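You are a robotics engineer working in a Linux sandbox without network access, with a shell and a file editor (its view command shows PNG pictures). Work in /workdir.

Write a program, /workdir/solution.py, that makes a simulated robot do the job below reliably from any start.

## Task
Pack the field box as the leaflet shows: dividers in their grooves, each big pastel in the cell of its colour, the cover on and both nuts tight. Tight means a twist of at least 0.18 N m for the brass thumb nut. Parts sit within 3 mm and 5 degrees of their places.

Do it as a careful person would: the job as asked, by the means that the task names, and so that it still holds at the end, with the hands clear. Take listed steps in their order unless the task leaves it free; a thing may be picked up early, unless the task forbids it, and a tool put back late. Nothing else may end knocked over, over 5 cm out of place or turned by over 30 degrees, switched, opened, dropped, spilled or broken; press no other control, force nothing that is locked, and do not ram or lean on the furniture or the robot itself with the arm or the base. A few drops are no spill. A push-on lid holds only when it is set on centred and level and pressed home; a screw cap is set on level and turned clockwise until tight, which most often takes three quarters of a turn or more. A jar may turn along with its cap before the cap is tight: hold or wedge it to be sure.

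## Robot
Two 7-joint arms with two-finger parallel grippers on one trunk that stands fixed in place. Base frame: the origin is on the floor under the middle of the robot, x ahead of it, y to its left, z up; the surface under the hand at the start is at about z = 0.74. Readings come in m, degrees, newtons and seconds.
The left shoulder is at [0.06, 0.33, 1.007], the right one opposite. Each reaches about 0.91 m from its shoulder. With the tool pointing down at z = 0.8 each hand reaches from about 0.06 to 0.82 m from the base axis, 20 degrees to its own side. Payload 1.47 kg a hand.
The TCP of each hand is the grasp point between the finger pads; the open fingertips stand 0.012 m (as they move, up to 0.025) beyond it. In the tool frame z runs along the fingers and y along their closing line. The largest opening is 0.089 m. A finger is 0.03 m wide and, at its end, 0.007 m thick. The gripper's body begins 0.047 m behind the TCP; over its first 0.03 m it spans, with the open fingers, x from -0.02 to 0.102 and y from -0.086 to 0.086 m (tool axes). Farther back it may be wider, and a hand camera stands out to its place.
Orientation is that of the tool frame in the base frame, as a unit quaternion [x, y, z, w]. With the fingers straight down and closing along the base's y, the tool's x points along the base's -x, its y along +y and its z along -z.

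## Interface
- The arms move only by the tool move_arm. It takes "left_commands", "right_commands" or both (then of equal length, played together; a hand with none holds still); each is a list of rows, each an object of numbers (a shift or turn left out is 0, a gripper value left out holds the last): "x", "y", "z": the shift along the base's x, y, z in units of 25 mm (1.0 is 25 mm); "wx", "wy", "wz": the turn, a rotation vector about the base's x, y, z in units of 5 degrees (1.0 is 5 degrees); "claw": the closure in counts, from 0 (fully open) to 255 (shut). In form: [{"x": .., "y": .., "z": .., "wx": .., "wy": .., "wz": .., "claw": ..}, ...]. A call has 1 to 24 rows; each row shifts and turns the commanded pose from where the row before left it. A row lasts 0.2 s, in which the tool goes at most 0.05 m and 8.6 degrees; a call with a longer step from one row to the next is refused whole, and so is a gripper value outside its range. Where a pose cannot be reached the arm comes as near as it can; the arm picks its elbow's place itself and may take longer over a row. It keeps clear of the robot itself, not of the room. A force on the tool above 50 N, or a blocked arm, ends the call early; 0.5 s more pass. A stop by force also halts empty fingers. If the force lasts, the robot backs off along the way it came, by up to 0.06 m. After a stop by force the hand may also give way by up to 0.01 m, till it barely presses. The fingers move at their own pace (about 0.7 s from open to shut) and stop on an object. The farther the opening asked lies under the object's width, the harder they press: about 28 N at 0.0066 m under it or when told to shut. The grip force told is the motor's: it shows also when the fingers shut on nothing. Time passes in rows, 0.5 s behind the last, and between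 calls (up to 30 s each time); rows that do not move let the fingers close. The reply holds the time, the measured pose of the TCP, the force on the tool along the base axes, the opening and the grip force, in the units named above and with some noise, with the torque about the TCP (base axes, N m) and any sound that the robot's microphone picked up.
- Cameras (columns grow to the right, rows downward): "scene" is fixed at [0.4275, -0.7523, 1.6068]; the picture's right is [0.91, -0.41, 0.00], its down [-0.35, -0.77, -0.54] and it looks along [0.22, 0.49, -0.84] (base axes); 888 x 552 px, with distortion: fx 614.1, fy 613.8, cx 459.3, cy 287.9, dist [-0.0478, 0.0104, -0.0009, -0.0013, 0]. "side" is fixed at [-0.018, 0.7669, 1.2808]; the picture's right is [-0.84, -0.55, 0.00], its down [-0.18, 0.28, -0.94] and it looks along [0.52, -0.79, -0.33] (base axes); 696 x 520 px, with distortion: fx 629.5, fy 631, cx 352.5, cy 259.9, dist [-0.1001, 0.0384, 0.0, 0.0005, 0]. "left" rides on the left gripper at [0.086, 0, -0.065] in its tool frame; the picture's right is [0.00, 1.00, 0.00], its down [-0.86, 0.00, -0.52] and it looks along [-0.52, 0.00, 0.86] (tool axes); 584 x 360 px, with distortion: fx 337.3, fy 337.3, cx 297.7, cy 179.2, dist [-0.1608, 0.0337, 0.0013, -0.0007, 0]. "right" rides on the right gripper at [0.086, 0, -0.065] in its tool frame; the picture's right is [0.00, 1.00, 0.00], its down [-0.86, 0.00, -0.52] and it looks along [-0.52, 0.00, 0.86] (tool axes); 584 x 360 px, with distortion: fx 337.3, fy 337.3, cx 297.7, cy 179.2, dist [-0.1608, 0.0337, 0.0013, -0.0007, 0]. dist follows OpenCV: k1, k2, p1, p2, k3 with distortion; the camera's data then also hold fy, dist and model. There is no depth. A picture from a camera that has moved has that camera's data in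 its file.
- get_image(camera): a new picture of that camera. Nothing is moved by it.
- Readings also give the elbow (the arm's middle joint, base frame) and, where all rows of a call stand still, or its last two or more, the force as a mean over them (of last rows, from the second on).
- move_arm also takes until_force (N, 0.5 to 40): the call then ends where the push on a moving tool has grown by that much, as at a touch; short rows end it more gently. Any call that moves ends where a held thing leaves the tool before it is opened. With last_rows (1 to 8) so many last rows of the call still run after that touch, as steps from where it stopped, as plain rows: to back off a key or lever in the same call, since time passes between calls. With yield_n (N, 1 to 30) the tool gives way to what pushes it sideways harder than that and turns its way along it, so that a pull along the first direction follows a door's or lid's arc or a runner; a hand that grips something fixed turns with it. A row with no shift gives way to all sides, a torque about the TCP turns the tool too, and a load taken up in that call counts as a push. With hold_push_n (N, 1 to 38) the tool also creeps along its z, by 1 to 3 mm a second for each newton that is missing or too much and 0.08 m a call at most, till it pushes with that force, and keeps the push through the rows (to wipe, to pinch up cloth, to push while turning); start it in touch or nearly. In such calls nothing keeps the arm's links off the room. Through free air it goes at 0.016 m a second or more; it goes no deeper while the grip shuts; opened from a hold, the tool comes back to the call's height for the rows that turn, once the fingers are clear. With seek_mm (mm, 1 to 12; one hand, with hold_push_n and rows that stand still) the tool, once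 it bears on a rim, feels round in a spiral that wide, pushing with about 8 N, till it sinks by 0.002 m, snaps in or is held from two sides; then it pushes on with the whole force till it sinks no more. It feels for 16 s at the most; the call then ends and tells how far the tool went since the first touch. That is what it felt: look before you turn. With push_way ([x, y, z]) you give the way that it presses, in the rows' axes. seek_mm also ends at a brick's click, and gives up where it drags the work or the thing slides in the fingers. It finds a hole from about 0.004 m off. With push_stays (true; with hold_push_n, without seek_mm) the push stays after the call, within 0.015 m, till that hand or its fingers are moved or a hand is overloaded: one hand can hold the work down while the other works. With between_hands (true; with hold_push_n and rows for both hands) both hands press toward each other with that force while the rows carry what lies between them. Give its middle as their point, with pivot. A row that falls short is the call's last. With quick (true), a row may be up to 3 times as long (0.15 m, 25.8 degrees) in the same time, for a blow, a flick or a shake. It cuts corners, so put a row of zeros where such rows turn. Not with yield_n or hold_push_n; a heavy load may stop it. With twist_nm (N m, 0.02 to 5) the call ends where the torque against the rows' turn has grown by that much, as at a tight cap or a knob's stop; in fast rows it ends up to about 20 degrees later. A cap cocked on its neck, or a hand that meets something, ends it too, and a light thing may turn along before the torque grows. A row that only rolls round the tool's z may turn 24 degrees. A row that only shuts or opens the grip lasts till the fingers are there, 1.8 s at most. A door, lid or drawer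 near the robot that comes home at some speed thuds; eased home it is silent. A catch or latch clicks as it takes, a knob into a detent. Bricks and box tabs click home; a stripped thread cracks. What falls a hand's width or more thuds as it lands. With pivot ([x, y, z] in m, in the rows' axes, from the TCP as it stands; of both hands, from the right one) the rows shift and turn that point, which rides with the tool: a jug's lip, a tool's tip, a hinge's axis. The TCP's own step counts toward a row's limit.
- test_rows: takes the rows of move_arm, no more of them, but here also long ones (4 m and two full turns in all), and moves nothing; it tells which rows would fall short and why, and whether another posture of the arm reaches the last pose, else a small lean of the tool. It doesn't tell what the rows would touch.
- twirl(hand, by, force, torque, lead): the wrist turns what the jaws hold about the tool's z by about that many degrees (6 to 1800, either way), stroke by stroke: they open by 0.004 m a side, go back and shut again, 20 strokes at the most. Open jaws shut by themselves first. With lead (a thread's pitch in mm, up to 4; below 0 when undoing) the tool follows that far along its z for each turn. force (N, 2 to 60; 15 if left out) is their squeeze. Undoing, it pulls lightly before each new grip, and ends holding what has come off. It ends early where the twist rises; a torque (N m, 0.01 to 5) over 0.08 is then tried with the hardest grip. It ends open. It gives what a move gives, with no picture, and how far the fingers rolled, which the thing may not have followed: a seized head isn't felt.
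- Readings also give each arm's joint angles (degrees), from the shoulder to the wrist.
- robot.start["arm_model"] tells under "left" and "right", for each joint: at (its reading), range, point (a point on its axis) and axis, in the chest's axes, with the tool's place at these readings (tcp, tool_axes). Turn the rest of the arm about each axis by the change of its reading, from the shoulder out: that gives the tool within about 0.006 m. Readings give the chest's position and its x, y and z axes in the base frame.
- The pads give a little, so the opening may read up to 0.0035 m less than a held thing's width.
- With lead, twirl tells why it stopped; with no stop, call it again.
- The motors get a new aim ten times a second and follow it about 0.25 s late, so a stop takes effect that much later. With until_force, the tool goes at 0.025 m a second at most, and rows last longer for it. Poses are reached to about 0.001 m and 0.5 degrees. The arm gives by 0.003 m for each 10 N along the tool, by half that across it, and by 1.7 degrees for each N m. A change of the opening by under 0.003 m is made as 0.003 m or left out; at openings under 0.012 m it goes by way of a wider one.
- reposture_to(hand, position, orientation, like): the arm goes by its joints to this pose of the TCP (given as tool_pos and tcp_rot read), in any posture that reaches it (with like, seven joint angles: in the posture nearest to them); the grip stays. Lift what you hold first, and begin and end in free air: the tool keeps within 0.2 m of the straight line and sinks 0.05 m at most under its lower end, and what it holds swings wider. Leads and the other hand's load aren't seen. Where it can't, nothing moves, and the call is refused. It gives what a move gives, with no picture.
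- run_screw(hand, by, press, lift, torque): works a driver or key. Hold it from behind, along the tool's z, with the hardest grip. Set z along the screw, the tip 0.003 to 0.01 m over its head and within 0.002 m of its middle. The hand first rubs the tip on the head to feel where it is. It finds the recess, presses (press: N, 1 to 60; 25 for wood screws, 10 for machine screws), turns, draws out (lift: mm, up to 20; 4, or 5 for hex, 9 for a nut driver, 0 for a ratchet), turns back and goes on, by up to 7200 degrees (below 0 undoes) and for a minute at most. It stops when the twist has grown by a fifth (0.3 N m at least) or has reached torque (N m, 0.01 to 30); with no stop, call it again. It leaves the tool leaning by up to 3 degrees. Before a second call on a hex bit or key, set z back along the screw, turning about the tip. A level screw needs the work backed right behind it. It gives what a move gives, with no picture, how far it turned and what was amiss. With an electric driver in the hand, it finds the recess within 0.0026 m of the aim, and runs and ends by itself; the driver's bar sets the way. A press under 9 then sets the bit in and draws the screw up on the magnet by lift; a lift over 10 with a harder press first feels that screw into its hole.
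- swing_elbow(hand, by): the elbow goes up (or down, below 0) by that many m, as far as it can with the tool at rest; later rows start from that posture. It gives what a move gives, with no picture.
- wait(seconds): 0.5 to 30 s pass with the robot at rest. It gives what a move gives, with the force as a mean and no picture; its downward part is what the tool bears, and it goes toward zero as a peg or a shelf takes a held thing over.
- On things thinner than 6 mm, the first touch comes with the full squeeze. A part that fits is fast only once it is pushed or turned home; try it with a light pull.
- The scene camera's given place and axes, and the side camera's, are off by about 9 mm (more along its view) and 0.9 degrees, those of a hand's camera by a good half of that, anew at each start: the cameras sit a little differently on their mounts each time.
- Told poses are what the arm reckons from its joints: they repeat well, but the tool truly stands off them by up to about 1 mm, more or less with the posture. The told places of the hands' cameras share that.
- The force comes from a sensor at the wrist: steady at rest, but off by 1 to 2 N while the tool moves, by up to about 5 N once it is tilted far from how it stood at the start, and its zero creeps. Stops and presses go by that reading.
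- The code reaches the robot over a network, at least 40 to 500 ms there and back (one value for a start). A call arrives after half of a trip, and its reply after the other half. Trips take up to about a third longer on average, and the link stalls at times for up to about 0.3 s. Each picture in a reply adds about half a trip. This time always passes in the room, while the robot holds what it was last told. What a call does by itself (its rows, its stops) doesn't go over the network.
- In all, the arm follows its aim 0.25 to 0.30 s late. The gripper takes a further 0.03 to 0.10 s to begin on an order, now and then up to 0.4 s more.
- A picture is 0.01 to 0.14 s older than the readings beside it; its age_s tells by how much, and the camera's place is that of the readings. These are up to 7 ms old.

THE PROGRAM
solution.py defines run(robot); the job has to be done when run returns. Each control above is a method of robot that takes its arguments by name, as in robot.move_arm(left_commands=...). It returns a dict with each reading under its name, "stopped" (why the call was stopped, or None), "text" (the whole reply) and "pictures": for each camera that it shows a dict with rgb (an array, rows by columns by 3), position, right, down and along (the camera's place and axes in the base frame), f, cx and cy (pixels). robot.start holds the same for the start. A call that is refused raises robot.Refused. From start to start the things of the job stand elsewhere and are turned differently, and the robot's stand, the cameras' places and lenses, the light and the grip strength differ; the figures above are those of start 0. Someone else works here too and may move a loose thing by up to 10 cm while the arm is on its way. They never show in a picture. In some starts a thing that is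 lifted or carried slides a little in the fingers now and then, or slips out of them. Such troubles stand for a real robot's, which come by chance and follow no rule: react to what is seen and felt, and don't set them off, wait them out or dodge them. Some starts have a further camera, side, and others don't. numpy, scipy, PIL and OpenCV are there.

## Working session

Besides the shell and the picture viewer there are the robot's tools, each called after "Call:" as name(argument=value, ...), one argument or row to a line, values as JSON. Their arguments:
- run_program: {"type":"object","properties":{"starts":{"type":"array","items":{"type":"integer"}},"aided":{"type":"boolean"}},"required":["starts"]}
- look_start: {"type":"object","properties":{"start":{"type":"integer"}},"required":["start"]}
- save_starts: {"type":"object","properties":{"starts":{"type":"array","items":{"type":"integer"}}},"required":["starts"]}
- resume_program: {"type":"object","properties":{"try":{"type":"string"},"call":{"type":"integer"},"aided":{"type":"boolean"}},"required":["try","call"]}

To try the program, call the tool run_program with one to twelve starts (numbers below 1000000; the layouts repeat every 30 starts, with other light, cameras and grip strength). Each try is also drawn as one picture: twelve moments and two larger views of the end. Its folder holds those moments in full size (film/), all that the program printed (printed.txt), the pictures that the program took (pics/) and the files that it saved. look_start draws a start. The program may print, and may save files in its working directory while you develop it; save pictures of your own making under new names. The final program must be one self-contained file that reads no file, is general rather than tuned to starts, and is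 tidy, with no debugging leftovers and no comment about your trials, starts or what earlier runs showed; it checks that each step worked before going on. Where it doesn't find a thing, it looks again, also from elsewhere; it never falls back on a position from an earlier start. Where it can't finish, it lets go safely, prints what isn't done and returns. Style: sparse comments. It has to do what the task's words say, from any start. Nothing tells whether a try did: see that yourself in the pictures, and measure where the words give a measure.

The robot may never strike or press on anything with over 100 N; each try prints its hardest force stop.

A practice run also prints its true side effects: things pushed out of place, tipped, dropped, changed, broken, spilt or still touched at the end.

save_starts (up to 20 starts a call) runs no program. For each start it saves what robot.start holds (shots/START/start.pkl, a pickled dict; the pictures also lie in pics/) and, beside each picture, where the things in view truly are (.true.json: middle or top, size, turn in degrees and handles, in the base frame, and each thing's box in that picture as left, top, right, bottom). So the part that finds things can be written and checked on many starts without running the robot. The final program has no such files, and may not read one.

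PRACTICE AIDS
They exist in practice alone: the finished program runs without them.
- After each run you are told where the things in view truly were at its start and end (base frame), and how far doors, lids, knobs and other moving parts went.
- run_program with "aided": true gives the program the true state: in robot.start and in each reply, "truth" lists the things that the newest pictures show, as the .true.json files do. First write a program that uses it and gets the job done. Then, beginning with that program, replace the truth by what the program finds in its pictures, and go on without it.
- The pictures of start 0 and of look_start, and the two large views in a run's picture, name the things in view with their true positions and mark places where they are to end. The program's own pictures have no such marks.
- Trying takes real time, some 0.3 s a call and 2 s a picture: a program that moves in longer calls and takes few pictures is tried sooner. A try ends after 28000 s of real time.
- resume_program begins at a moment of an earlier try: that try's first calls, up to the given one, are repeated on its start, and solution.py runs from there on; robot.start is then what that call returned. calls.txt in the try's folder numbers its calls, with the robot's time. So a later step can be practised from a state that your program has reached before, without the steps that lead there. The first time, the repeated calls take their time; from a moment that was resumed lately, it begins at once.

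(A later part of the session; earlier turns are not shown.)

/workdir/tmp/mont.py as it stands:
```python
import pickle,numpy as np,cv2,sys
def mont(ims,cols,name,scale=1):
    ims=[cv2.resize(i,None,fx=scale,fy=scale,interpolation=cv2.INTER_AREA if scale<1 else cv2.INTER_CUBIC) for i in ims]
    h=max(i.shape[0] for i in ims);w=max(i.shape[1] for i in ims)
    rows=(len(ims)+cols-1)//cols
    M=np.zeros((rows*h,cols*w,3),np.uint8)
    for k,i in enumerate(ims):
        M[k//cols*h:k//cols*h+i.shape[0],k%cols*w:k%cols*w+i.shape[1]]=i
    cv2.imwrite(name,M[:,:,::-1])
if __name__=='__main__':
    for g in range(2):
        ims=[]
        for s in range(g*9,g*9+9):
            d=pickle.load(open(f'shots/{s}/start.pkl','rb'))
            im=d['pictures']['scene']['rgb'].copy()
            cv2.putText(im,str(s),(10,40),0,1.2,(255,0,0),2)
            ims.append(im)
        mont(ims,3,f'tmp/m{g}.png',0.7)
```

View /workdir/tmp/a.png

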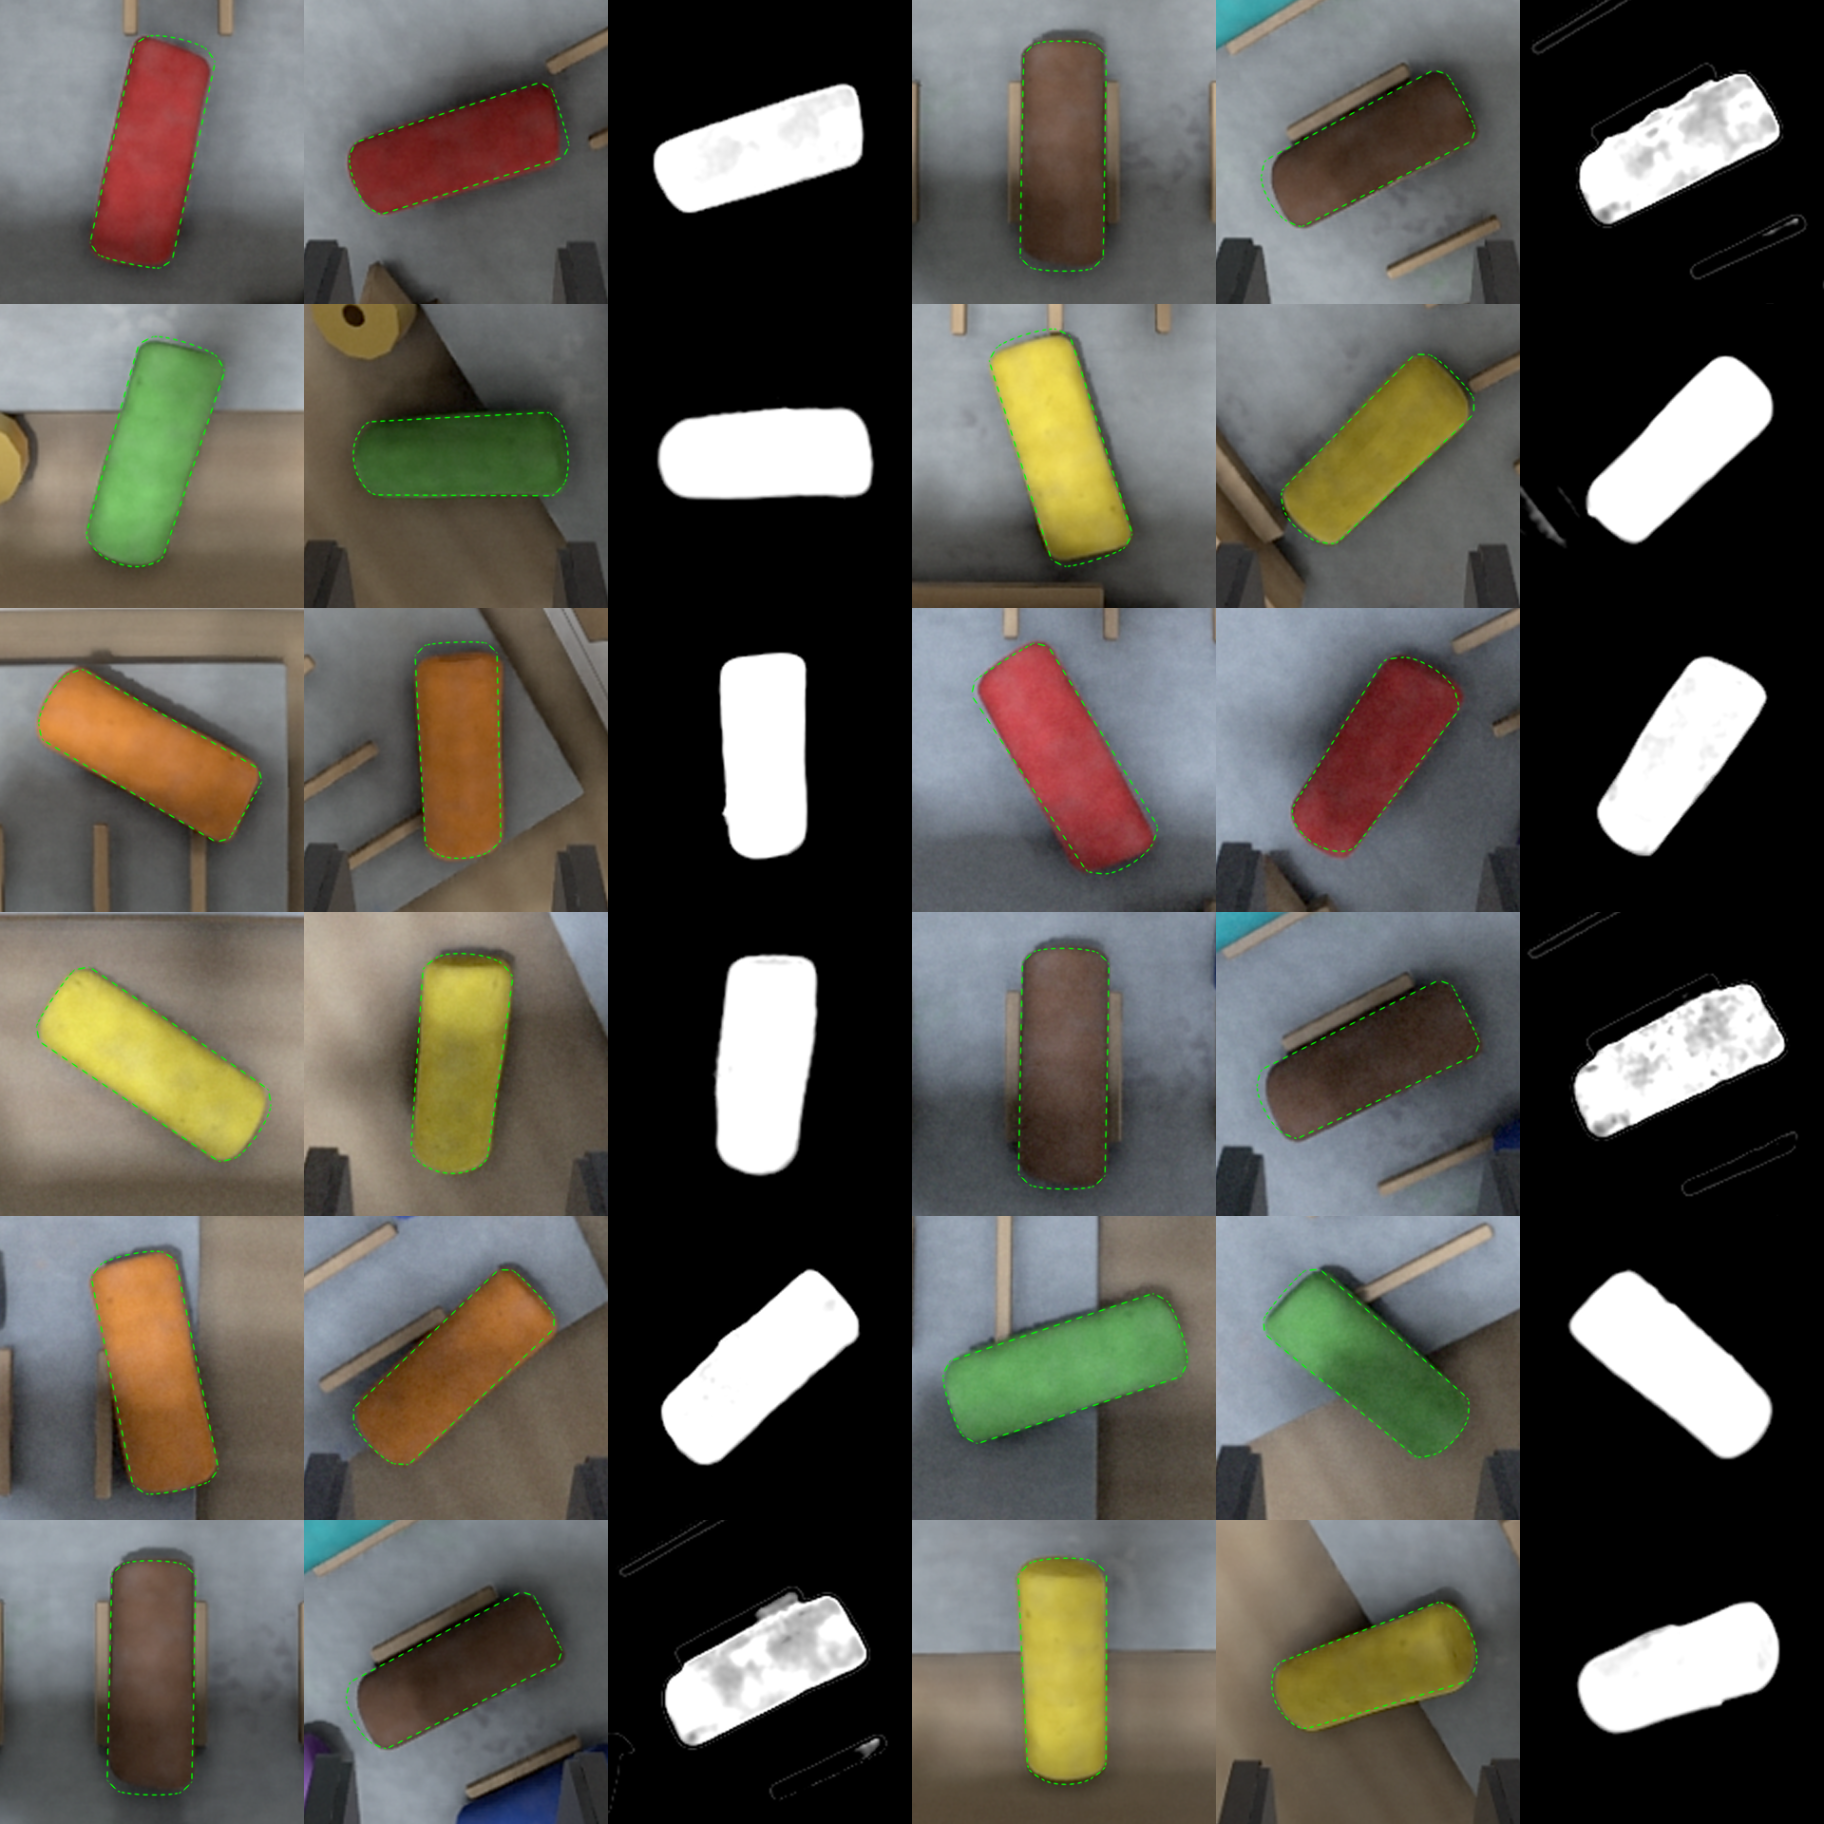

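```bash
cd /workdir; ls; ls src tmp runs; cat src/a_geo.py src/b_arm.py
```

```text
pics
runs
shots
solution.py
src
start0
tmp
runs:
003_start0
004_start0
005_start0
006_start0
007_start0
008_start0
009_start0
010_start12
010_start14
010_start16
010_start17
010_start2
010_start22
010_start23
010_start25
010_start28
010_start3
010_start6
010_start9

src:
a_geo.py
b_arm.py
c_shapes.py
d_view.py

tmp:
a.png
b.png
ba.py
base0.py
base1.py
build.sh
cal.pkl
collect.py
core.py
ds.py
geo.py
he0.pkl
m0.png
m1.png
m2.py
meas.py
mont.py
show.py
t1.py
t2.py
t3.py
t4.py
t5.py
truth.py
"""Packs the field box: dividers, pastels, cover and nuts, with the right hand and its camera."""
import copy

import cv2
import numpy as np
from scipy import ndimage
from scipy.spatial import ConvexHull
from scipy.spatial.transform import Rotation

MM = 0.001
X, Y, Z = np.eye(3)


class Trouble(Exception):
    """A step did not work."""


# ---------------------------------------------------------------- frames

def frame(place=(0, 0, 0), turn=np.eye(3)):
    T = np.eye(4)
    T[:3, :3], T[:3, 3] = turn, place
    return T


def spin(axis, degrees):
    return Rotation.from_rotvec(np.radians(degrees) * np.asarray(axis, float)).as_matrix()


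def twist(v):
    return frame(v[:3], Rotation.from_rotvec(v[3:]).as_matrix())


def untwist(T):
    return np.r_[T[:3, 3], Rotation.from_matrix(T[:3, :3]).as_rotvec()]


def inverse(T):
    return frame(-T[:3, 3] @ T[:3, :3], T[:3, :3].T)


def apply(T, points):
    return np.asarray(points) @ T[:3, :3].T + T[:3, 3]


def shifted(T, by):
    return frame(T[:3, 3] + by, T[:3, :3])


def unit(v):
    return v / np.maximum(np.linalg.norm(v, axis=-1, keepdims=True), 1e-12)


def heading(v):
    return np.degrees(np.arctan2(v[1], v[0]))


def angle(a, b):
    return np.degrees(np.arctan2(np.linalg.norm(np.cross(a, b)), np.dot(a, b)))


def bend(a, b):
    """The shortest turn that takes direction a to direction b."""
    return spin(unit(np.cross(a, b)), angle(a, b))


def attitude(yaw, lean=0.0, roll=0.0):
    """Fingers down, camera on the side `yaw`; `lean` swings the fingertips towards that side."""
    return spin(Z, yaw) @ spin(Y, -lean) @ spin(X, roll) @ np.diag([1.0, -1.0, -1.0])


# ---------------------------------------------------------------- the arm

SHOULDER = np.array([0.06, -0.33, 1.007])
WIDTHS = np.array([0, 5.6, 11.6, 22.8, 32.8, 46.7, 68, 88.7]) * MM
COUNTS = [255, 240, 220, 190, 160, 120, 60, 0]
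TIPS = np.array([24.4, 25.2, 25.5, 25.2, 24.9, 23.4, 19.3, 12.4]) * MM
OPEN = WIDTHS[-1]


def tip(width):
    """How far the fingertips stand beyond the TCP."""
    return np.interp(width, WIDTHS, TIPS)


def lean_and_yaw(T):
    """Splits an attitude so that blending two of them keeps the last joint in its range."""
    lean = bend(-Z, T[:3, 2])
    side = heading(T[:3, 3] - SHOULDER)
    yaw = (heading(lean.T @ T[:3, 0]) - side + 180) % 360 - 180 + side
    return np.r_[Rotation.from_matrix(lean).as_rotvec(degrees=True), yaw]


def reachable(T, spare=12 * MM):
    wrist = T[:3, 3] - 0.247 * T[:3, 2] - SHOULDER
    along = wrist @ T[:3, 2]
    across = np.linalg.norm(wrist - along * T[:3, 2]) - 0.076
    yaw = lean_and_yaw(T)[3] - heading(T[:3, 3] - SHOULDER)
    return 0.17 < np.hypot(along, across) < 0.647 - spare and abs(yaw) < 150


class Arm:
    def __init__(self, robot):
        self.robot = robot
        self.note(robot.start)

    def note(self, reply):
        self.reply = reply
        self.T = frame(reply["right_tool_pos"], Rotation.from_quat(reply["right_tcp_rot"]).as_matrix())
        self.width = reply["right_gripper_width"]
        return reply.get("stopped")

    def run(self, rows, **options):
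        for i in range(0, len(rows), 24):
            stopped = self.note(self.robot.move_arm(right_commands=rows[i:i + 24], **options))
            if stopped:
                return stopped

    def move(self, T, width=None, step=30 * MM, **options):
        """Goes straight from the measured pose to T; returns why it was stopped, if it was."""
        shift = T[:3, 3] - self.T[:3, 3]
        a, b = lean_and_yaw(self.T), lean_and_yaw(T)
        n = int(np.ceil(max(np.linalg.norm(shift) / step, np.linalg.norm(b - a) / 8, 1)))
        turns = [spin(v[:3], 1) @ attitude(v[3]) for v in np.linspace(a, b, n + 1)]
        rows = []
        for before, after in zip(turns, turns[1:]):
            turn = Rotation.from_matrix(after @ before.T).as_rotvec(degrees=True)
            rows.append(dict(zip(("x", "y", "z", "wx", "wy", "wz"), map(float, np.r_[shift / n / 0.025, turn / 5]))))
        if width is not None:
            rows[0]["claw"] = float(np.interp(width, WIDTHS, COUNTS))
        return self.run(rows, **options)

    def grip(self, width):
        self.run([{"claw": float(np.interp(width, WIDTHS, COUNTS))}])

    def unfold(self):
        """Parks the left hand and brings the right arm into its elbow-up posture."""
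        away = (np.array([0.35, 0.4, 1.0]) - self.reply["left_tool_pos"]) / 0.025 / 12
        self.robot.move_arm(left_commands=[dict(zip("xyz", map(float, away)))] * 12)
        self.note(self.robot.reposture_to(hand="right", position=[0.55, -0.25, 0.98], orientation=[1, 0, 0, 0],
                                          like=[9, 10, 0, 100, 0, 60, 9]))
```

```bash
cd /workdir; cat src/c_shapes.py src/d_view.py
```

```text
# ---------------------------------------------------------------- shapes (sizes in mm)

def block(x, y, z):
    return np.array([x, y, z], float).T * MM


def ring(a, b, z, n):
    t = np.arange(n) * 2 * np.pi / n
    return np.c_[a * np.cos(t), b * np.sin(t), np.full(n, z)]


def closed(points):
    return [*points, points[0]]


def oblong(x, y, z):
    return closed([(x, y, z), (-x, y, z), (-x, -y, z), (x, -y, z)])


def twice(lines):
    return [np.array(line) * (s, s, 1) for line in lines for s in (1, -1)]


def hidden(eye, points, blocks):
    """Which points have one of the blocks between themselves and the eye."""
    if not len(blocks):
        return np.zeros(len(points), bool)
    t = (np.asarray(blocks)[:, :, None] - points) / (unit(eye - points) + 1e-9)
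    enter, leave = t.min(1).max(2), t.max(1).min(2)
    return ((leave - np.maximum(enter, 0) > 0.3 * MM) & (enter < np.linalg.norm(eye - points, axis=1))).any(0)


class Shape:
    """Short pieces of edge: sharp lines, rims with a known outside, and the hulls of rounded bodies."""

    def __init__(self, lines=(), blocks=(), rounds=(), rims=(), spacing=4.0):
        self.blocks = [b + np.array([[0.05], [-0.05]]) * MM for b in blocks]
        none = np.zeros(3)
        edges = [(a, b, none, none) for line in lines for a, b in zip(line, line[1:])]
        edges += [(a, b, outside, none) for a, b, outside in rims]
        for points in rounds:
            hull = ConvexHull(points)
            for i, j in np.ndindex(len(hull.simplices), 3):
                k = hull.neighbors[i, j]
                one, other = hull.equations[[i, k], :3]
                if i < k and one @ other < 0.9999:
                    edges.append((*points[np.delete(hull.simplices[i], j)], one, other))
        pieces = []
        for a, b, one, other in np.array(edges, float):
            n = max(1, round(np.linalg.norm(b - a) / spacing))
            pieces += [((a + (b - a) * (i + 0.5) / n) * MM, (b - a) / n / 2 * MM, one, other) for i in range(n)]
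        self.points, self.halves, self.one, self.other = np.array(pieces).transpose(1, 0, 2)

    def seen_from(self, eye):
        """The middles and half lengths of the visible pieces, and which way is out on an outline."""
        one, other = (np.sum((eye - self.points) * n, 1) for n in (self.one, self.other))
        keep = np.flatnonzero(one * other <= 0)
        keep = keep[~hidden(eye, self.points[keep], self.blocks)]
        return self.points[keep], self.halves[keep], (self.one + self.other)[keep]


def hand_blocks(width, margin=0.0):
    """The fingers in the tool frame."""
    y, z = width / 2 / MM, tip(width) / MM
    half = [block((-15, 15), (y, y + 7), (z - 40, z)), block((-8, 8), (y, y + 14), (z - 45, z - 9.5)),
            block((-18, 18), (y, y + 30), (-47, z - 41))]
    return [b + [[-margin], [margin]] for b in half + [np.sort(b * (1, -1, 1), 0) for b in half]]


def finger_shape():
    """The outline of the open fingers as the hand camera sees it."""
    rims = [((11, 44.8, 11.9), (-11, 44.8, 11.9), Z), ((-15.35, 44.8, 6), (-15.35, 44.8, -14.5), -X),
            ((15, 52, 10), (15, 52, -2), Y), ((15, 47.5, 11.2), (15, 50, 11.2), Z), ((8, 58.2, -3), (8, 58.2, -20), Y)]
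    return Shape(rims=[np.array(rim) * (1, s, 1) for rim in rims for s in (1, -1)], spacing=1.5)


def box_shape():
    """The origin is the middle of the rim; y runs from stud to stud."""
    notch = ((0, -2.45), (3.5, -2.45), (3.5, 2.45), (0, 2.45))
    side = [(70.1, -86.1, 0), *[(70.1 + d, y + s, 0) for y in (-44, 0, 44) for d, s in notch], (70.1, 86.1, 0),
            *[(-s, 86.1 + d, 0) for d, s in notch], (-70.1, 86.1, 0)]
    corners = [[(79, y, 0), (79, y, -33)] for y in (110, -110)]
    studs = [np.r_[ring(3, 3, 0, 16), ring(3, 3, 19, 16)] + (0, y, 0) for y in (100, -100)]
    return Shape(twice([side, *corners]) + [oblong(79, 110, 0)], [block((-79, 79), (-110, 110), (-33, 0))], studs)


def divider_shape(half, notches, stand=0):
    """The origin is the middle of the top edge; x runs along it. `stand` adds the battens that hold it."""
    stops = [-half, *[x + s for x in notches for s in (-2.5, 2.5)], half]
    teeth = list(zip(stops[::2], stops[1::2]))
    blocks = [block((-half, half), (-2, 2), (-25, -12.5))] + [block(t, (-2, 2), (-13, 0)) for t in teeth]
    lines = [closed([(a, 2, 0), (b, 2, 0), (b, -2, 0), (a, -2, 0)]) for a, b in teeth] + [oblong(half, 2, -25)]
    lines += [[(x, y, 0), (x, y, -25 if abs(x) == half else -12.5)] for x in stops for y in (2, -2)]
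    if stand:
        blocks.append(block((-stand, stand), (-10.5, 10.5), (-26, -17)))
        lines += [[(-stand, y, -17), (stand, y, -17)] for y in (10.5, -10.5)]
    return Shape(lines, blocks)


def cover_shape():
    """The origin is the middle of the plate's top; y runs from hole to hole."""
    holes = [closed(ring(3.9, 3.9, 0, 16) + (0, y, 0)) for y in (99.8, -99.8)]
    handle = np.array(oblong(7.4, 39.4, 0) + oblong(7.4, 39.4, 25), float)
    return Shape([oblong(78.7, 110, 0), *holes], [block((-7, 7), (-39, 39), (0, 24))], [handle])


def pastel_shape(a=11.2, b=10, half=29.8, end=2.5, face=2.5):
    """x runs along it."""
    rings = [ring(a - d, b - d, s * x, 24) for d, x in ((0, half - end), (face, half)) for s in (1, -1)]
    return Shape(rounds=[np.concatenate(rings)[:, [2, 0, 1]]], spacing=3)


def nut_shape(r=12.6, disc=11, boss=7.5, hole=3):
    """The origin is the middle of its top face; z points up out of it."""
    return Shape([closed(ring(hole, hole, 0, 12))], [block((-r*.9, r*.9), (-r*.45, r*.45), (-disc, 0)),block((-r*.45, r*.45), (-r*.9, r*.9), (-disc, 0)),block((-r*.7, r*.7), (-r*.7, r*.7), (-disc, 0))],
                 [np.r_[ring(r, r, 0, 24), ring(r, r, -disc, 24)], np.r_[ring(boss, boss, -disc, 16), ring(boss, boss, -15, 16)]], spacing=3)


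FINGERS, BOX, COVER, PASTEL, NUT = finger_shape(), box_shape(), cover_shape(), pastel_shape(), nut_shape()


# ---------------------------------------------------------------- pictures and edge fitting

MOUNT = frame((0.08625, 0, -0.06381), np.array([[0, -0.85592, -0.51711], [1, 0, 0], [0, -0.51711, 0.85592]]))


# Each stuff's red-green and yellow-blue tint, with the grey board taken as white.
PAINTS = {"green": (-0.69, 0.57), "teal": (-0.91, -0.47), "blue": (-0.28, -1.16), "purple": (0.49, -0.53),
          "yellow": (0.25, 1.04), "orange": (0.92, 1.05), "red": (1.54, 0.79), "brown": (0.51, 0.50)}
TINTS = {**PAINTS, "brass": (0.35, 0.80), "wood": (0.28, 0.43), "dark wood": (0.32, 0.31), "grey": (0.0, 0.0),
         "cloth": (-0.24, -0.47)}


def tint_of(rgb):
    r, g, b = np.moveaxis(rgb / (rgb.mean(-1, keepdims=True) + 0.015), -1, 0)
    return np.stack([r - g, (r + g) / 2 - b], -1)


def sample(image, uv):
    uv = np.asarray(uv, np.float32)
    flat = uv.reshape(len(uv), -1, 2)
    values = cv2.remap(image, flat, None, cv2.INTER_LINEAR, borderMode=cv2.BORDER_REPLICATE)
    return values.reshape(uv.shape[:-1] + image.shape[2:])


class View:
    """A picture of the hand camera with the pose it was taken from."""

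    def __init__(self, picture, width, mount=MOUNT, white=128.0):
        self.rgb = picture["rgb"].astype(np.float32)
        self.image = cv2.GaussianBlur(self.rgb, (0, 0), 0.7)
        axes = Rotation.from_matrix(np.c_[picture["right"], picture["down"], picture["along"]]).as_matrix()
        self.tool = frame(picture["position"], axes) @ inverse(MOUNT)
        self.focal = np.array([picture["f"], picture.get("fy", picture["f"])])
        self.centre = np.array([picture["cx"], picture["cy"]])
        self.dist = np.array(picture.get("dist", np.zeros(5)), float)
        self.width, self.mount, self.white = width, mount, white

    @property
    def camera(self):
        return self.tool @ self.mount

    def pixels(self, points):
        """Where points in the camera's frame show."""
        x, y = np.clip(np.moveaxis(points[..., :2] / np.maximum(points[..., 2:], MM), -1, 0), -2, 2)
        k1, k2, p1, p2, k3 = self.dist
        r = x * x + y * y
        g = 1 + r * (k1 + r * (k2 + r * k3))
        bent = [x * g + 2 * p1 * x * y + p2 * (r + 2 * x * x), y * g + p1 * (r + 2 * y * y) + 2 * p2 * x * y]
        return np.stack(bent, -1) * self.focal + self.centre

    def project(self, points):
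        return self.pixels(apply(inverse(self.camera), points))

    def inside(self, uv, margin=2):
        return ((uv > margin) & (uv < np.array(self.rgb.shape[1::-1]) - 1 - margin)).all(-1)

    def shows(self, points, covers=(), margin=1.5 * MM):
        """Which points are in the picture, behind neither the fingers nor the covers (pose, blocks)."""
        ok = self.inside(self.project(points), 4)
        for T, blocks in [(self.tool, hand_blocks(self.width, margin)), *covers]:
            ok &= ~hidden(apply(inverse(T), self.camera[:3, 3]), apply(inverse(T), points), blocks)
        return ok

    def clear(self):
        """Where the picture shows the room and not the hand."""
        mask = np.zeros(self.rgb.shape[:2], np.float32)
        mask[1:-1, 1:-1] = 1
        for low, high in hand_blocks(self.width, 1.5 * MM):
            corners = low + np.array(list(np.ndindex(2, 2, 9))) / (1, 1, 8) * (high - low)
            cv2.fillConvexPoly(mask, cv2.convexHull(np.int32(self.project(apply(self.tool, corners)))), 0)
        return mask

    def like(self, stuff):
        """For each pixel, from 0 to 1, how much nearer its tint is to this stuff's than to any other's."""
        rgb = cv2.GaussianBlur(self.rgb, (0, 0), 1.1) / self.white
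        tint = tint_of(rgb)
        far = {name: np.hypot(tint[..., 0] - u, tint[..., 1] - v) for name, (u, v) in TINTS.items()}
        own = far.pop(stuff)
        if stuff in ("yellow", "orange", "brass"):
            far.pop("yellow" if stuff == "brass" else "brass")
        other = np.min(list(far.values()), 0)
        share = np.clip((other / (own + other) - 0.25) * 2, 0, 1)
        if stuff == "brass":
            glare = np.clip((self.rgb[..., :2].min(2) - 215) / 20, 0, 1) * np.clip((tint[..., 1] - 0.04) / 0.08, 0, 1)
            share = np.maximum(share, glare)
        return share.astype(np.float32)

    def scan(self, image, centre, radius, size, yaws, count=1, border=8 * MM):
        """The best level poses for an oblong that is bright in the image, with its contrast to its border."""
        pitch = max(1.5 * MM, radius / 160)
        ticks = np.arange(-radius, radius, pitch)
        grid = centre + ticks[:, None, None] * X + ticks[:, None] * Y
        uv = self.project(grid)
        valid = sample(self.clear(), uv)
        plan = sample(image, uv) * valid
        reach = int((np.hypot(*size) / 2 + 1.5 * border) / pitch)
        u, v = np.mgrid[-reach:reach + 1, -reach:reach + 1] * pitch
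        scores = []
        for yaw in np.radians(yaws):
            out = np.maximum(np.abs(u * np.cos(yaw) + v * np.sin(yaw)) - size[0] / 2,
                             np.abs(v * np.cos(yaw) - u * np.sin(yaw)) - size[1] / 2)
            means = []
            for part in (out <= 0, (out > 2 * MM) & (out < 2 * MM + border)):
                kernel = (part / part.sum()).astype(np.float32)
                total, seen = (cv2.filter2D(p, -1, kernel, borderType=cv2.BORDER_CONSTANT) for p in (plan, valid))
                means.append((total / np.maximum(seen, 0.05), seen))
            (inner, seen), (outer, _) = means
            scores.append((inner - outer) * np.clip(seen * 2.5 - 1.25, 0, 1))
        best, turn = np.max(scores, 0), np.argmax(scores, 0)
        found = []
        for _ in range(count):
            at = np.unravel_index(best.argmax(), best.shape)
            found.append((float(best[at]), frame(grid[at], spin(Z, yaws[turn[at]]))))
            best[np.linalg.norm(grid - grid[at], axis=2) < max(min(size), 20 * MM)] = -1
        return found

    def edges(self, shape, T, reach, covers=(), image=None, margin=1.5 * MM):
        """Seeks each visible piece of edge within `reach` pixels.

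        Returns the pieces, how their pixel offsets change as they move, the offsets and their weights.
        With a one-channel image only steps that fall outwards across the outline count.
        """
        to_camera = inverse(self.camera) @ T
        points, halves, outward = shape.seen_from(inverse(to_camera)[:3, 3])
        ok = self.shows(apply(T, points), covers, margin)
        points, halves, outward = points[ok], halves[ok], outward[ok]
        if not len(points):
            return points, points, np.zeros(0), np.zeros(0)
        uv = self.pixels(apply(to_camera, points))
        slope = np.stack([self.pixels(apply(to_camera, points + 1e-5 * d)) - uv for d in np.eye(3)], 2) / 1e-5
        along = np.einsum("nij,nj->ni", slope, halves)
        normal = unit(along[:, ::-1] * (1, -1))
        normal[np.einsum("ni,nij,nj->n", normal, slope, outward) < 0] *= -1
        steps = np.arange(-reach - 1, reach + 1.1, 0.5)
        grid = (uv[:, None, None] + steps[:, None, None] * normal[:, None, None]
                + np.linspace(-0.7, 0.7, 5)[:, None] * along[:, None, None])
        profile = sample(self.image if image is None else image, grid).mean(2)
        change = profile[:, :-2] - profile[:, 2:]
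        if image is None:
            change = np.linalg.norm(change, axis=2)
            strength = change / (profile[:, 1:-1].mean(2) * 0.08 + 2)
        else:
            strength = change / 0.06
        left, mid, right = change[:, :-2], change[:, 1:-1], change[:, 2:]
        merit = ((mid > left) & (mid >= right)) * strength[:, 1:-1] * np.exp(-(steps[2:-2] / reach) ** 2)
        at = np.arange(len(uv)), merit.argmax(1)
        offset = steps[2:-2][at[1]] + 0.25 * (right[at] - left[at]) / np.maximum(2 * mid[at] - left[at] - right[at], 1e-6)
        weight = np.clip(strength[:, 1:-1][at] - 0.4, 0, 1) * (merit[at] > 0)
        length = np.minimum(np.linalg.norm(along, axis=1) / 2, 1)
        return points, np.einsum("ni,nij->nj", normal, slope), np.where(weight > 0, offset, 99), weight * length


def motion_rows(points, slopes):
    return np.c_[slopes, np.cross(points, slopes)]


def solve(rows, offsets, weights, drift, spread, scale):
    """A robust step that closes the offsets, held back by a prior of the given spread."""
    step = np.zeros(len(spread))
    for _ in range(4):
        w = weights / (1 + ((offsets - rows @ step) / scale) ** 2) ** 2 / scale ** 2
        step = np.linalg.solve(rows.T * w @ rows + np.diag(spread ** -2.0), rows.T * w @ offsets - drift / spread ** 2)
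    return step


def spread(mm, degrees):
    return np.r_[np.broadcast_to(mm, 3) * MM, np.radians(np.broadcast_to(degrees, 3))]


def fit(views, shape, guess, prior, reaches=(8, 5, 3, 2.5, 2.5), images=None, **options):
    """Refines a pose on the edges in the views; returns it and the share of edges that agree."""
    T = guess
    for reach in reaches:
        found = [v.edges(shape, T, reach, image=i, **options) for v, i in zip(views, images or [None] * len(views))]
        points, slopes, offsets, weights = map(np.concatenate, zip(*found))
        if len(points) < 8:
            return T, 0.0
        rows = motion_rows(points, slopes)
        step = solve(rows, offsets, weights, untwist(inverse(guess) @ T), prior, reach * 0.35)
        T = T @ twist(step)
    return T, float(np.mean(np.exp(-(offsets - rows @ step) ** 2 / 2) * (weights > 0)))


def mount_rows(view, T, points, slopes):
    to_camera = inverse(view.camera) @ T
    return -motion_rows(apply(to_camera, points), slopes @ to_camera[:3, :3].T)


def mount_from_fingers(views):
    """A first estimate of how the camera sits on the hand, from where the open fingers show."""
    brightest = np.max([v.image.mean(2) for v in views], 0)
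    dark = cv2.GaussianBlur((brightest < 0.5 * np.median(brightest)).astype(np.float32), (0, 0), 1.5)
    view = copy.copy(views[0])
    for reach in (60, 40, 25, 12, 6, 4):
        points, slopes, offsets, weights = view.edges(FINGERS, view.tool, reach, image=dark, margin=-2 * MM)
        rows = mount_rows(view, view.tool, points, slopes)
        drift = untwist(inverse(MOUNT) @ view.mount)
        view.mount = view.mount @ twist(solve(rows, offsets, weights, drift, spread(10, 0.05), reach * 0.5))
    return view.mount


def calibrate(views, T):
    """Fits the camera's mount and the box together, on views from all round and on the open fingers."""
    guess, mount = T, views[0].mount
    prior = np.r_[spread(30, (0.01, 0.01, 10)), spread(15, 2)]
    fingers = copy.copy(views[0])
    fingers.image = np.median([v.image for v in views], 0).astype(np.float32)
    for reach in (10, 8, 6, 4, 3, 2.5, 2.5):
        points, slopes, offset, weight = fingers.edges(FINGERS, fingers.tool, reach, margin=-2 * MM)
        found = [(np.c_[np.zeros((len(points), 6)), mount_rows(fingers, fingers.tool, points, slopes)], offset, 4 * weight)]
        for view in views:
            points, slopes, offset, weight = view.edges(BOX, T, reach, margin=reach * MM)
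            found.append((np.c_[motion_rows(points, slopes), mount_rows(view, T, points, slopes)], offset, weight))
        rows, offsets, weights = map(np.concatenate, zip(*found))
        drift = np.r_[untwist(inverse(guess) @ T), untwist(inverse(MOUNT) @ mount)]
        step = solve(rows, offsets, weights, drift, prior, reach * 0.35)
        T, mount = T @ twist(step[:6]), mount @ twist(step[6:])
        for view in (*views, fingers):
            view.mount = mount
    return mount, T, float(np.mean(np.abs(offsets) < 1.5))
```

```bash
cd /workdir; cat tmp/ds.py tmp/collect.py tmp/build.sh; cat tmp/truth.py
```

```text
import pickle,glob,sys,cv2,numpy as np
sys.path.insert(0,'/workdir/tmp')
from mont import mont
STARTS=[2, 3, 9, 12, 14, 16, 17, 22, 23, 25, 28, 6]
def load(s):return pickle.load(open(f'/workdir/runs/010_start{s}/shots.pkl','rb'))
def lab(im,t):return cv2.putText(np.ascontiguousarray(im).copy(),str(t),(5,18),0,.6,(255,0,0),2)
from core import *
def views(s,tag=None,mount=MOUNT):
    return [View(x['pic'],x['read']['right_gripper_width'],mount) for x in load(s)['shots'] if tag is None or x['tag']==tag]
def true_box(s):
    ld=[t for t in load(s)['truth'] if t['name']=='long divider'][0]['centre'];return frame([ld[0]+.133,ld[1],.785])
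def draw(v,items,scale=2,crop=None,gam=.7,blocks=False):
    im=cv2.resize((255*(v.rgb/255)**gam).astype(np.uint8),None,fx=scale,fy=scale,interpolation=cv2.INTER_CUBIC)
    for shape,T,*c in items:
        p,h,_=shape.seen_from(apply(inverse(T),v.camera[:3,3]));ok=v.shows(apply(T,p),margin=0)
        for a,b in zip(v.project(apply(T,(p-h*.5)[ok])),v.project(apply(T,(p+h*.5)[ok]))):
            cv2.line(im,tuple(np.int32(((a+.5)*scale-.5)*16)),tuple(np.int32(((b+.5)*scale-.5)*16)),c[0] if c else (0,255,0),1,cv2.LINE_AA,4)
    if blocks:
        for b in hand_blocks(v.width):
            C=np.array([[b[i,0],b[j,1],b[k,2]] for i in (0,1) for j in (0,1) for k in (0,1)]);
            for i in range(8):
                for d in (1,2,4):
                    if not i&d:cv2.polylines(im,[np.int32(((v.project(apply(v.tool,np.linspace(C[i],C[i+d],8)))+.5)*scale-.5)*16)],False,(255,0,255),1,cv2.LINE_AA,4)
    if crop is not None:
        u,w=np.int32(v.project(np.array(crop[0]))*scale);r=crop[1]*scale;im=cv2.copyMakeBorder(im,r,r,r,r,0);u=np.clip(u,0,im.shape[1]-2*r);w=np.clip(w,0,im.shape[0]-2*r);im=im[w:w+2*r,u:u+2*r]
    return im
def fmt(T):
    v=untwist(T);return '[%s | %s]'%(' '.join('%.2f'%x for x in v[:3]*1e3),' '.join('%.2f'%x for x in np.degrees(v[3:])))
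def fit_dims(make,dims,groups,prior,reach=3,its=4,verbose=True,**opt):
    """groups: list of [views, T]; T in base, or ('tool',H)"""
    names=list(dims);x=np.array([dims[n] for n in names],float);G0=[g[1] for g in groups]
    for it in range(its):
        S=make(**dict(zip(names,x)));D=[(make(**dict(zip(names,x+1e-3*np.eye(len(x))[i]))).points-S.points)/1e-3 for i in range(len(x))]
        key={tuple(p):i for i,p in enumerate(S.points)}
        R=[];O=[];W=[];n=len(groups)
        for gi,g in enumerate(groups):
            for v in g[0]:
                T=v.tool@g[1] if len(g)>2 else g[1]
                p,sl,o,w=v.edges(S,T,reach,**opt);idx=[key[tuple(q)] for q in p]
                r=np.zeros((len(p),len(x)+6*n));r[:,:len(x)]=np.array([np.sum(d[idx]*sl,1) for d in D]).T;r[:,len(x)+6*gi:len(x)+6*gi+6]=motion_rows(p,sl)
                R.append(r);O.append(o);W.append(w)
        R,O,W=map(np.concatenate,(R,O,W))
        st=solve(R,O,W,np.r_[np.zeros(len(x)),np.concatenate([untwist(inverse(a)@g[1]) for a,g in zip(G0,groups)])],np.r_[np.ones(len(x)),np.tile(prior,n)],max(.5,reach*.3-it*.2))
        x+=st[:len(x)]
        for gi,g in enumerate(groups):g[1]=g[1]@twist(st[len(x)+6*gi:len(x)+6*gi+6])
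    if verbose:print({k:round(v,2) for k,v in zip(names,x)},np.median(abs(O-R@st)))
    return dict(zip(names,x))
def calviews(s):
    M=pickle.load(open('/workdir/tmp/cal.pkl','rb'));V=views(s,None,M[s][0]);b=M[s][1][:3,3];rng=np.random.default_rng(0)
    P=np.c_[b[0]+rng.uniform(-.2,-.16,200),b[1]+rng.uniform(0,.15,200),np.full(200,.751)]
    wb=np.median(np.concatenate([sample(v.image,v.project(P[v.shows(P)])) for v in V[1:3]]),0)
    for v in V:v.white=wb
    return V,M[s][1],M[s][1][:3,3]-true_box(s)[:3,3]+[0,0,.0012]


import pickle
MOUNT = frame((0.08625, 0, -0.06381), np.array([[0, -.85592, -.51711], [1, 0, 0], [0, -.51711, .85592]]))
def aim(target, distance, yaw, lean):
    target=np.array(target)
    for extra in range(0, 45, 4):
        out = unit((target - SHOULDER) * [1, 1, 0])
        R = spin(np.cross(out, Z), extra) @ attitude(yaw, lean)
        T = frame(target - R @ (MOUNT[:3, 3] + distance * MOUNT[:3, 2]), R)
        if reachable(T):
            return T
    return T
def run(robot):
    a=Arm(robot);tr=robot.start['truth'];tr=tr['things'] if isinstance(tr,dict) else tr
    a.unfold();S=[]
    def shot(tag,T,w=None):
        st=a.move(T,w)
        r=robot.get_image(camera='right')
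        S.append(dict(tag=tag,pic=r['pictures']['right'],truth=r.get('truth'),read={k:v for k,v in a.reply.items() if k not in('pictures','truth')}))
        e=untwist(inverse(T)@a.T)
        if st or np.abs(e[:3]).max()>.003:print(tag,st,np.round(e*1e3))
    for y in (-.5,-.22,.05):shot('survey',aim([.6,y,.74],.38,0,31))
    ld=[t for t in tr if t['name']=='long divider'][0]['centre'];B=np.array([ld[0]+.133,ld[1],.785])
    for d,yaw,lean in ((.21,0,31),(.21,0,50),(.2,80,15),(.2,140,10),(.2,0,5),(.2,-90,15),(.2,-130,15)):shot('box',aim(B,d,yaw,lean))
    seen=[]
    for t in sorted(tr,key=lambda t:-t['centre'][1]):
        c=np.array(t['centre']);n=t['name']
        if (n,t['centre']) in seen:continue
        seen.append((n,t['centre']))
        if 'divider' in n:
            if n=='long divider' or c[1]<-.3:shot(n,aim(c,.17,0,20),OPEN)
            shot(n+' pre',frame(c+[0,0,.085],attitude(-90)),.02) if reachable(frame(c+[0,0,.085],attitude(-90))) else 0
        if 'cover' in n:shot(n,aim(c,.22,0,31),OPEN)
        if 'nut' in n or 'pastel' in n and (t['tilt'] or abs(t['yaw'])>2 or 'brown' in n):
            shot(n,aim(c,.16,0,31),OPEN);shot(n+' pre',aim(c,.17,60,5),.04)
    pickle.dump(dict(shots=S,truth=tr),open('shots.pkl','wb'))
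#!/bin/bash
cd /workdir; cat src/[a-z]_*.py > tmp/core.py
import json,glob,pickle,numpy as np
def truth(s):
    out=[]
    for f in sorted(glob.glob(f'/workdir/shots/{s}/pics/*.true.json')):
        for t in json.load(open(f))['things']:
            if not any(o['name']==t['name'] and o['centre']==t['centre'] for o in out): out.append(t)
    return out
if __name__=='__main__':
  for s in range(30):
    T=truth(s)
    d=pickle.load(open(f'shots/{s}/start.pkl','rb'))
    b=[t for t in T if t['name']=='long divider'][0]
    a=np.radians(b['yaw']+90);R=np.array([[np.cos(a),np.sin(a)],[-np.sin(a),np.cos(a)]])
    def rel(t):
        p=R@(np.array(t['centre'][:2])-b['centre'][:2]);return '(%d,%d,%d|%d,%d)'%(round(p[0]*1e3)-75,round(p[1]*1e3),round((t['centre'][2]-b['centre'][2])*1e3),t['yaw']-b['yaw']-90,t['tilt'])
    print(s,b['centre'],b['yaw'],len(d['pictures']),np.round(d['pictures']['scene']['position'],2),len(T), np.round(d['left_tool_pos'],2),np.round(d['right_tool_pos'],2))
    print('   ',' '.join(t['name'].replace('big ','').replace('brass thumb ','').replace('field box ','')[:3]+rel(t) for t in sorted(T,key=lambda t:t['name']) if t is not b).replace('|0,0','').replace('|-90,0',''))
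```

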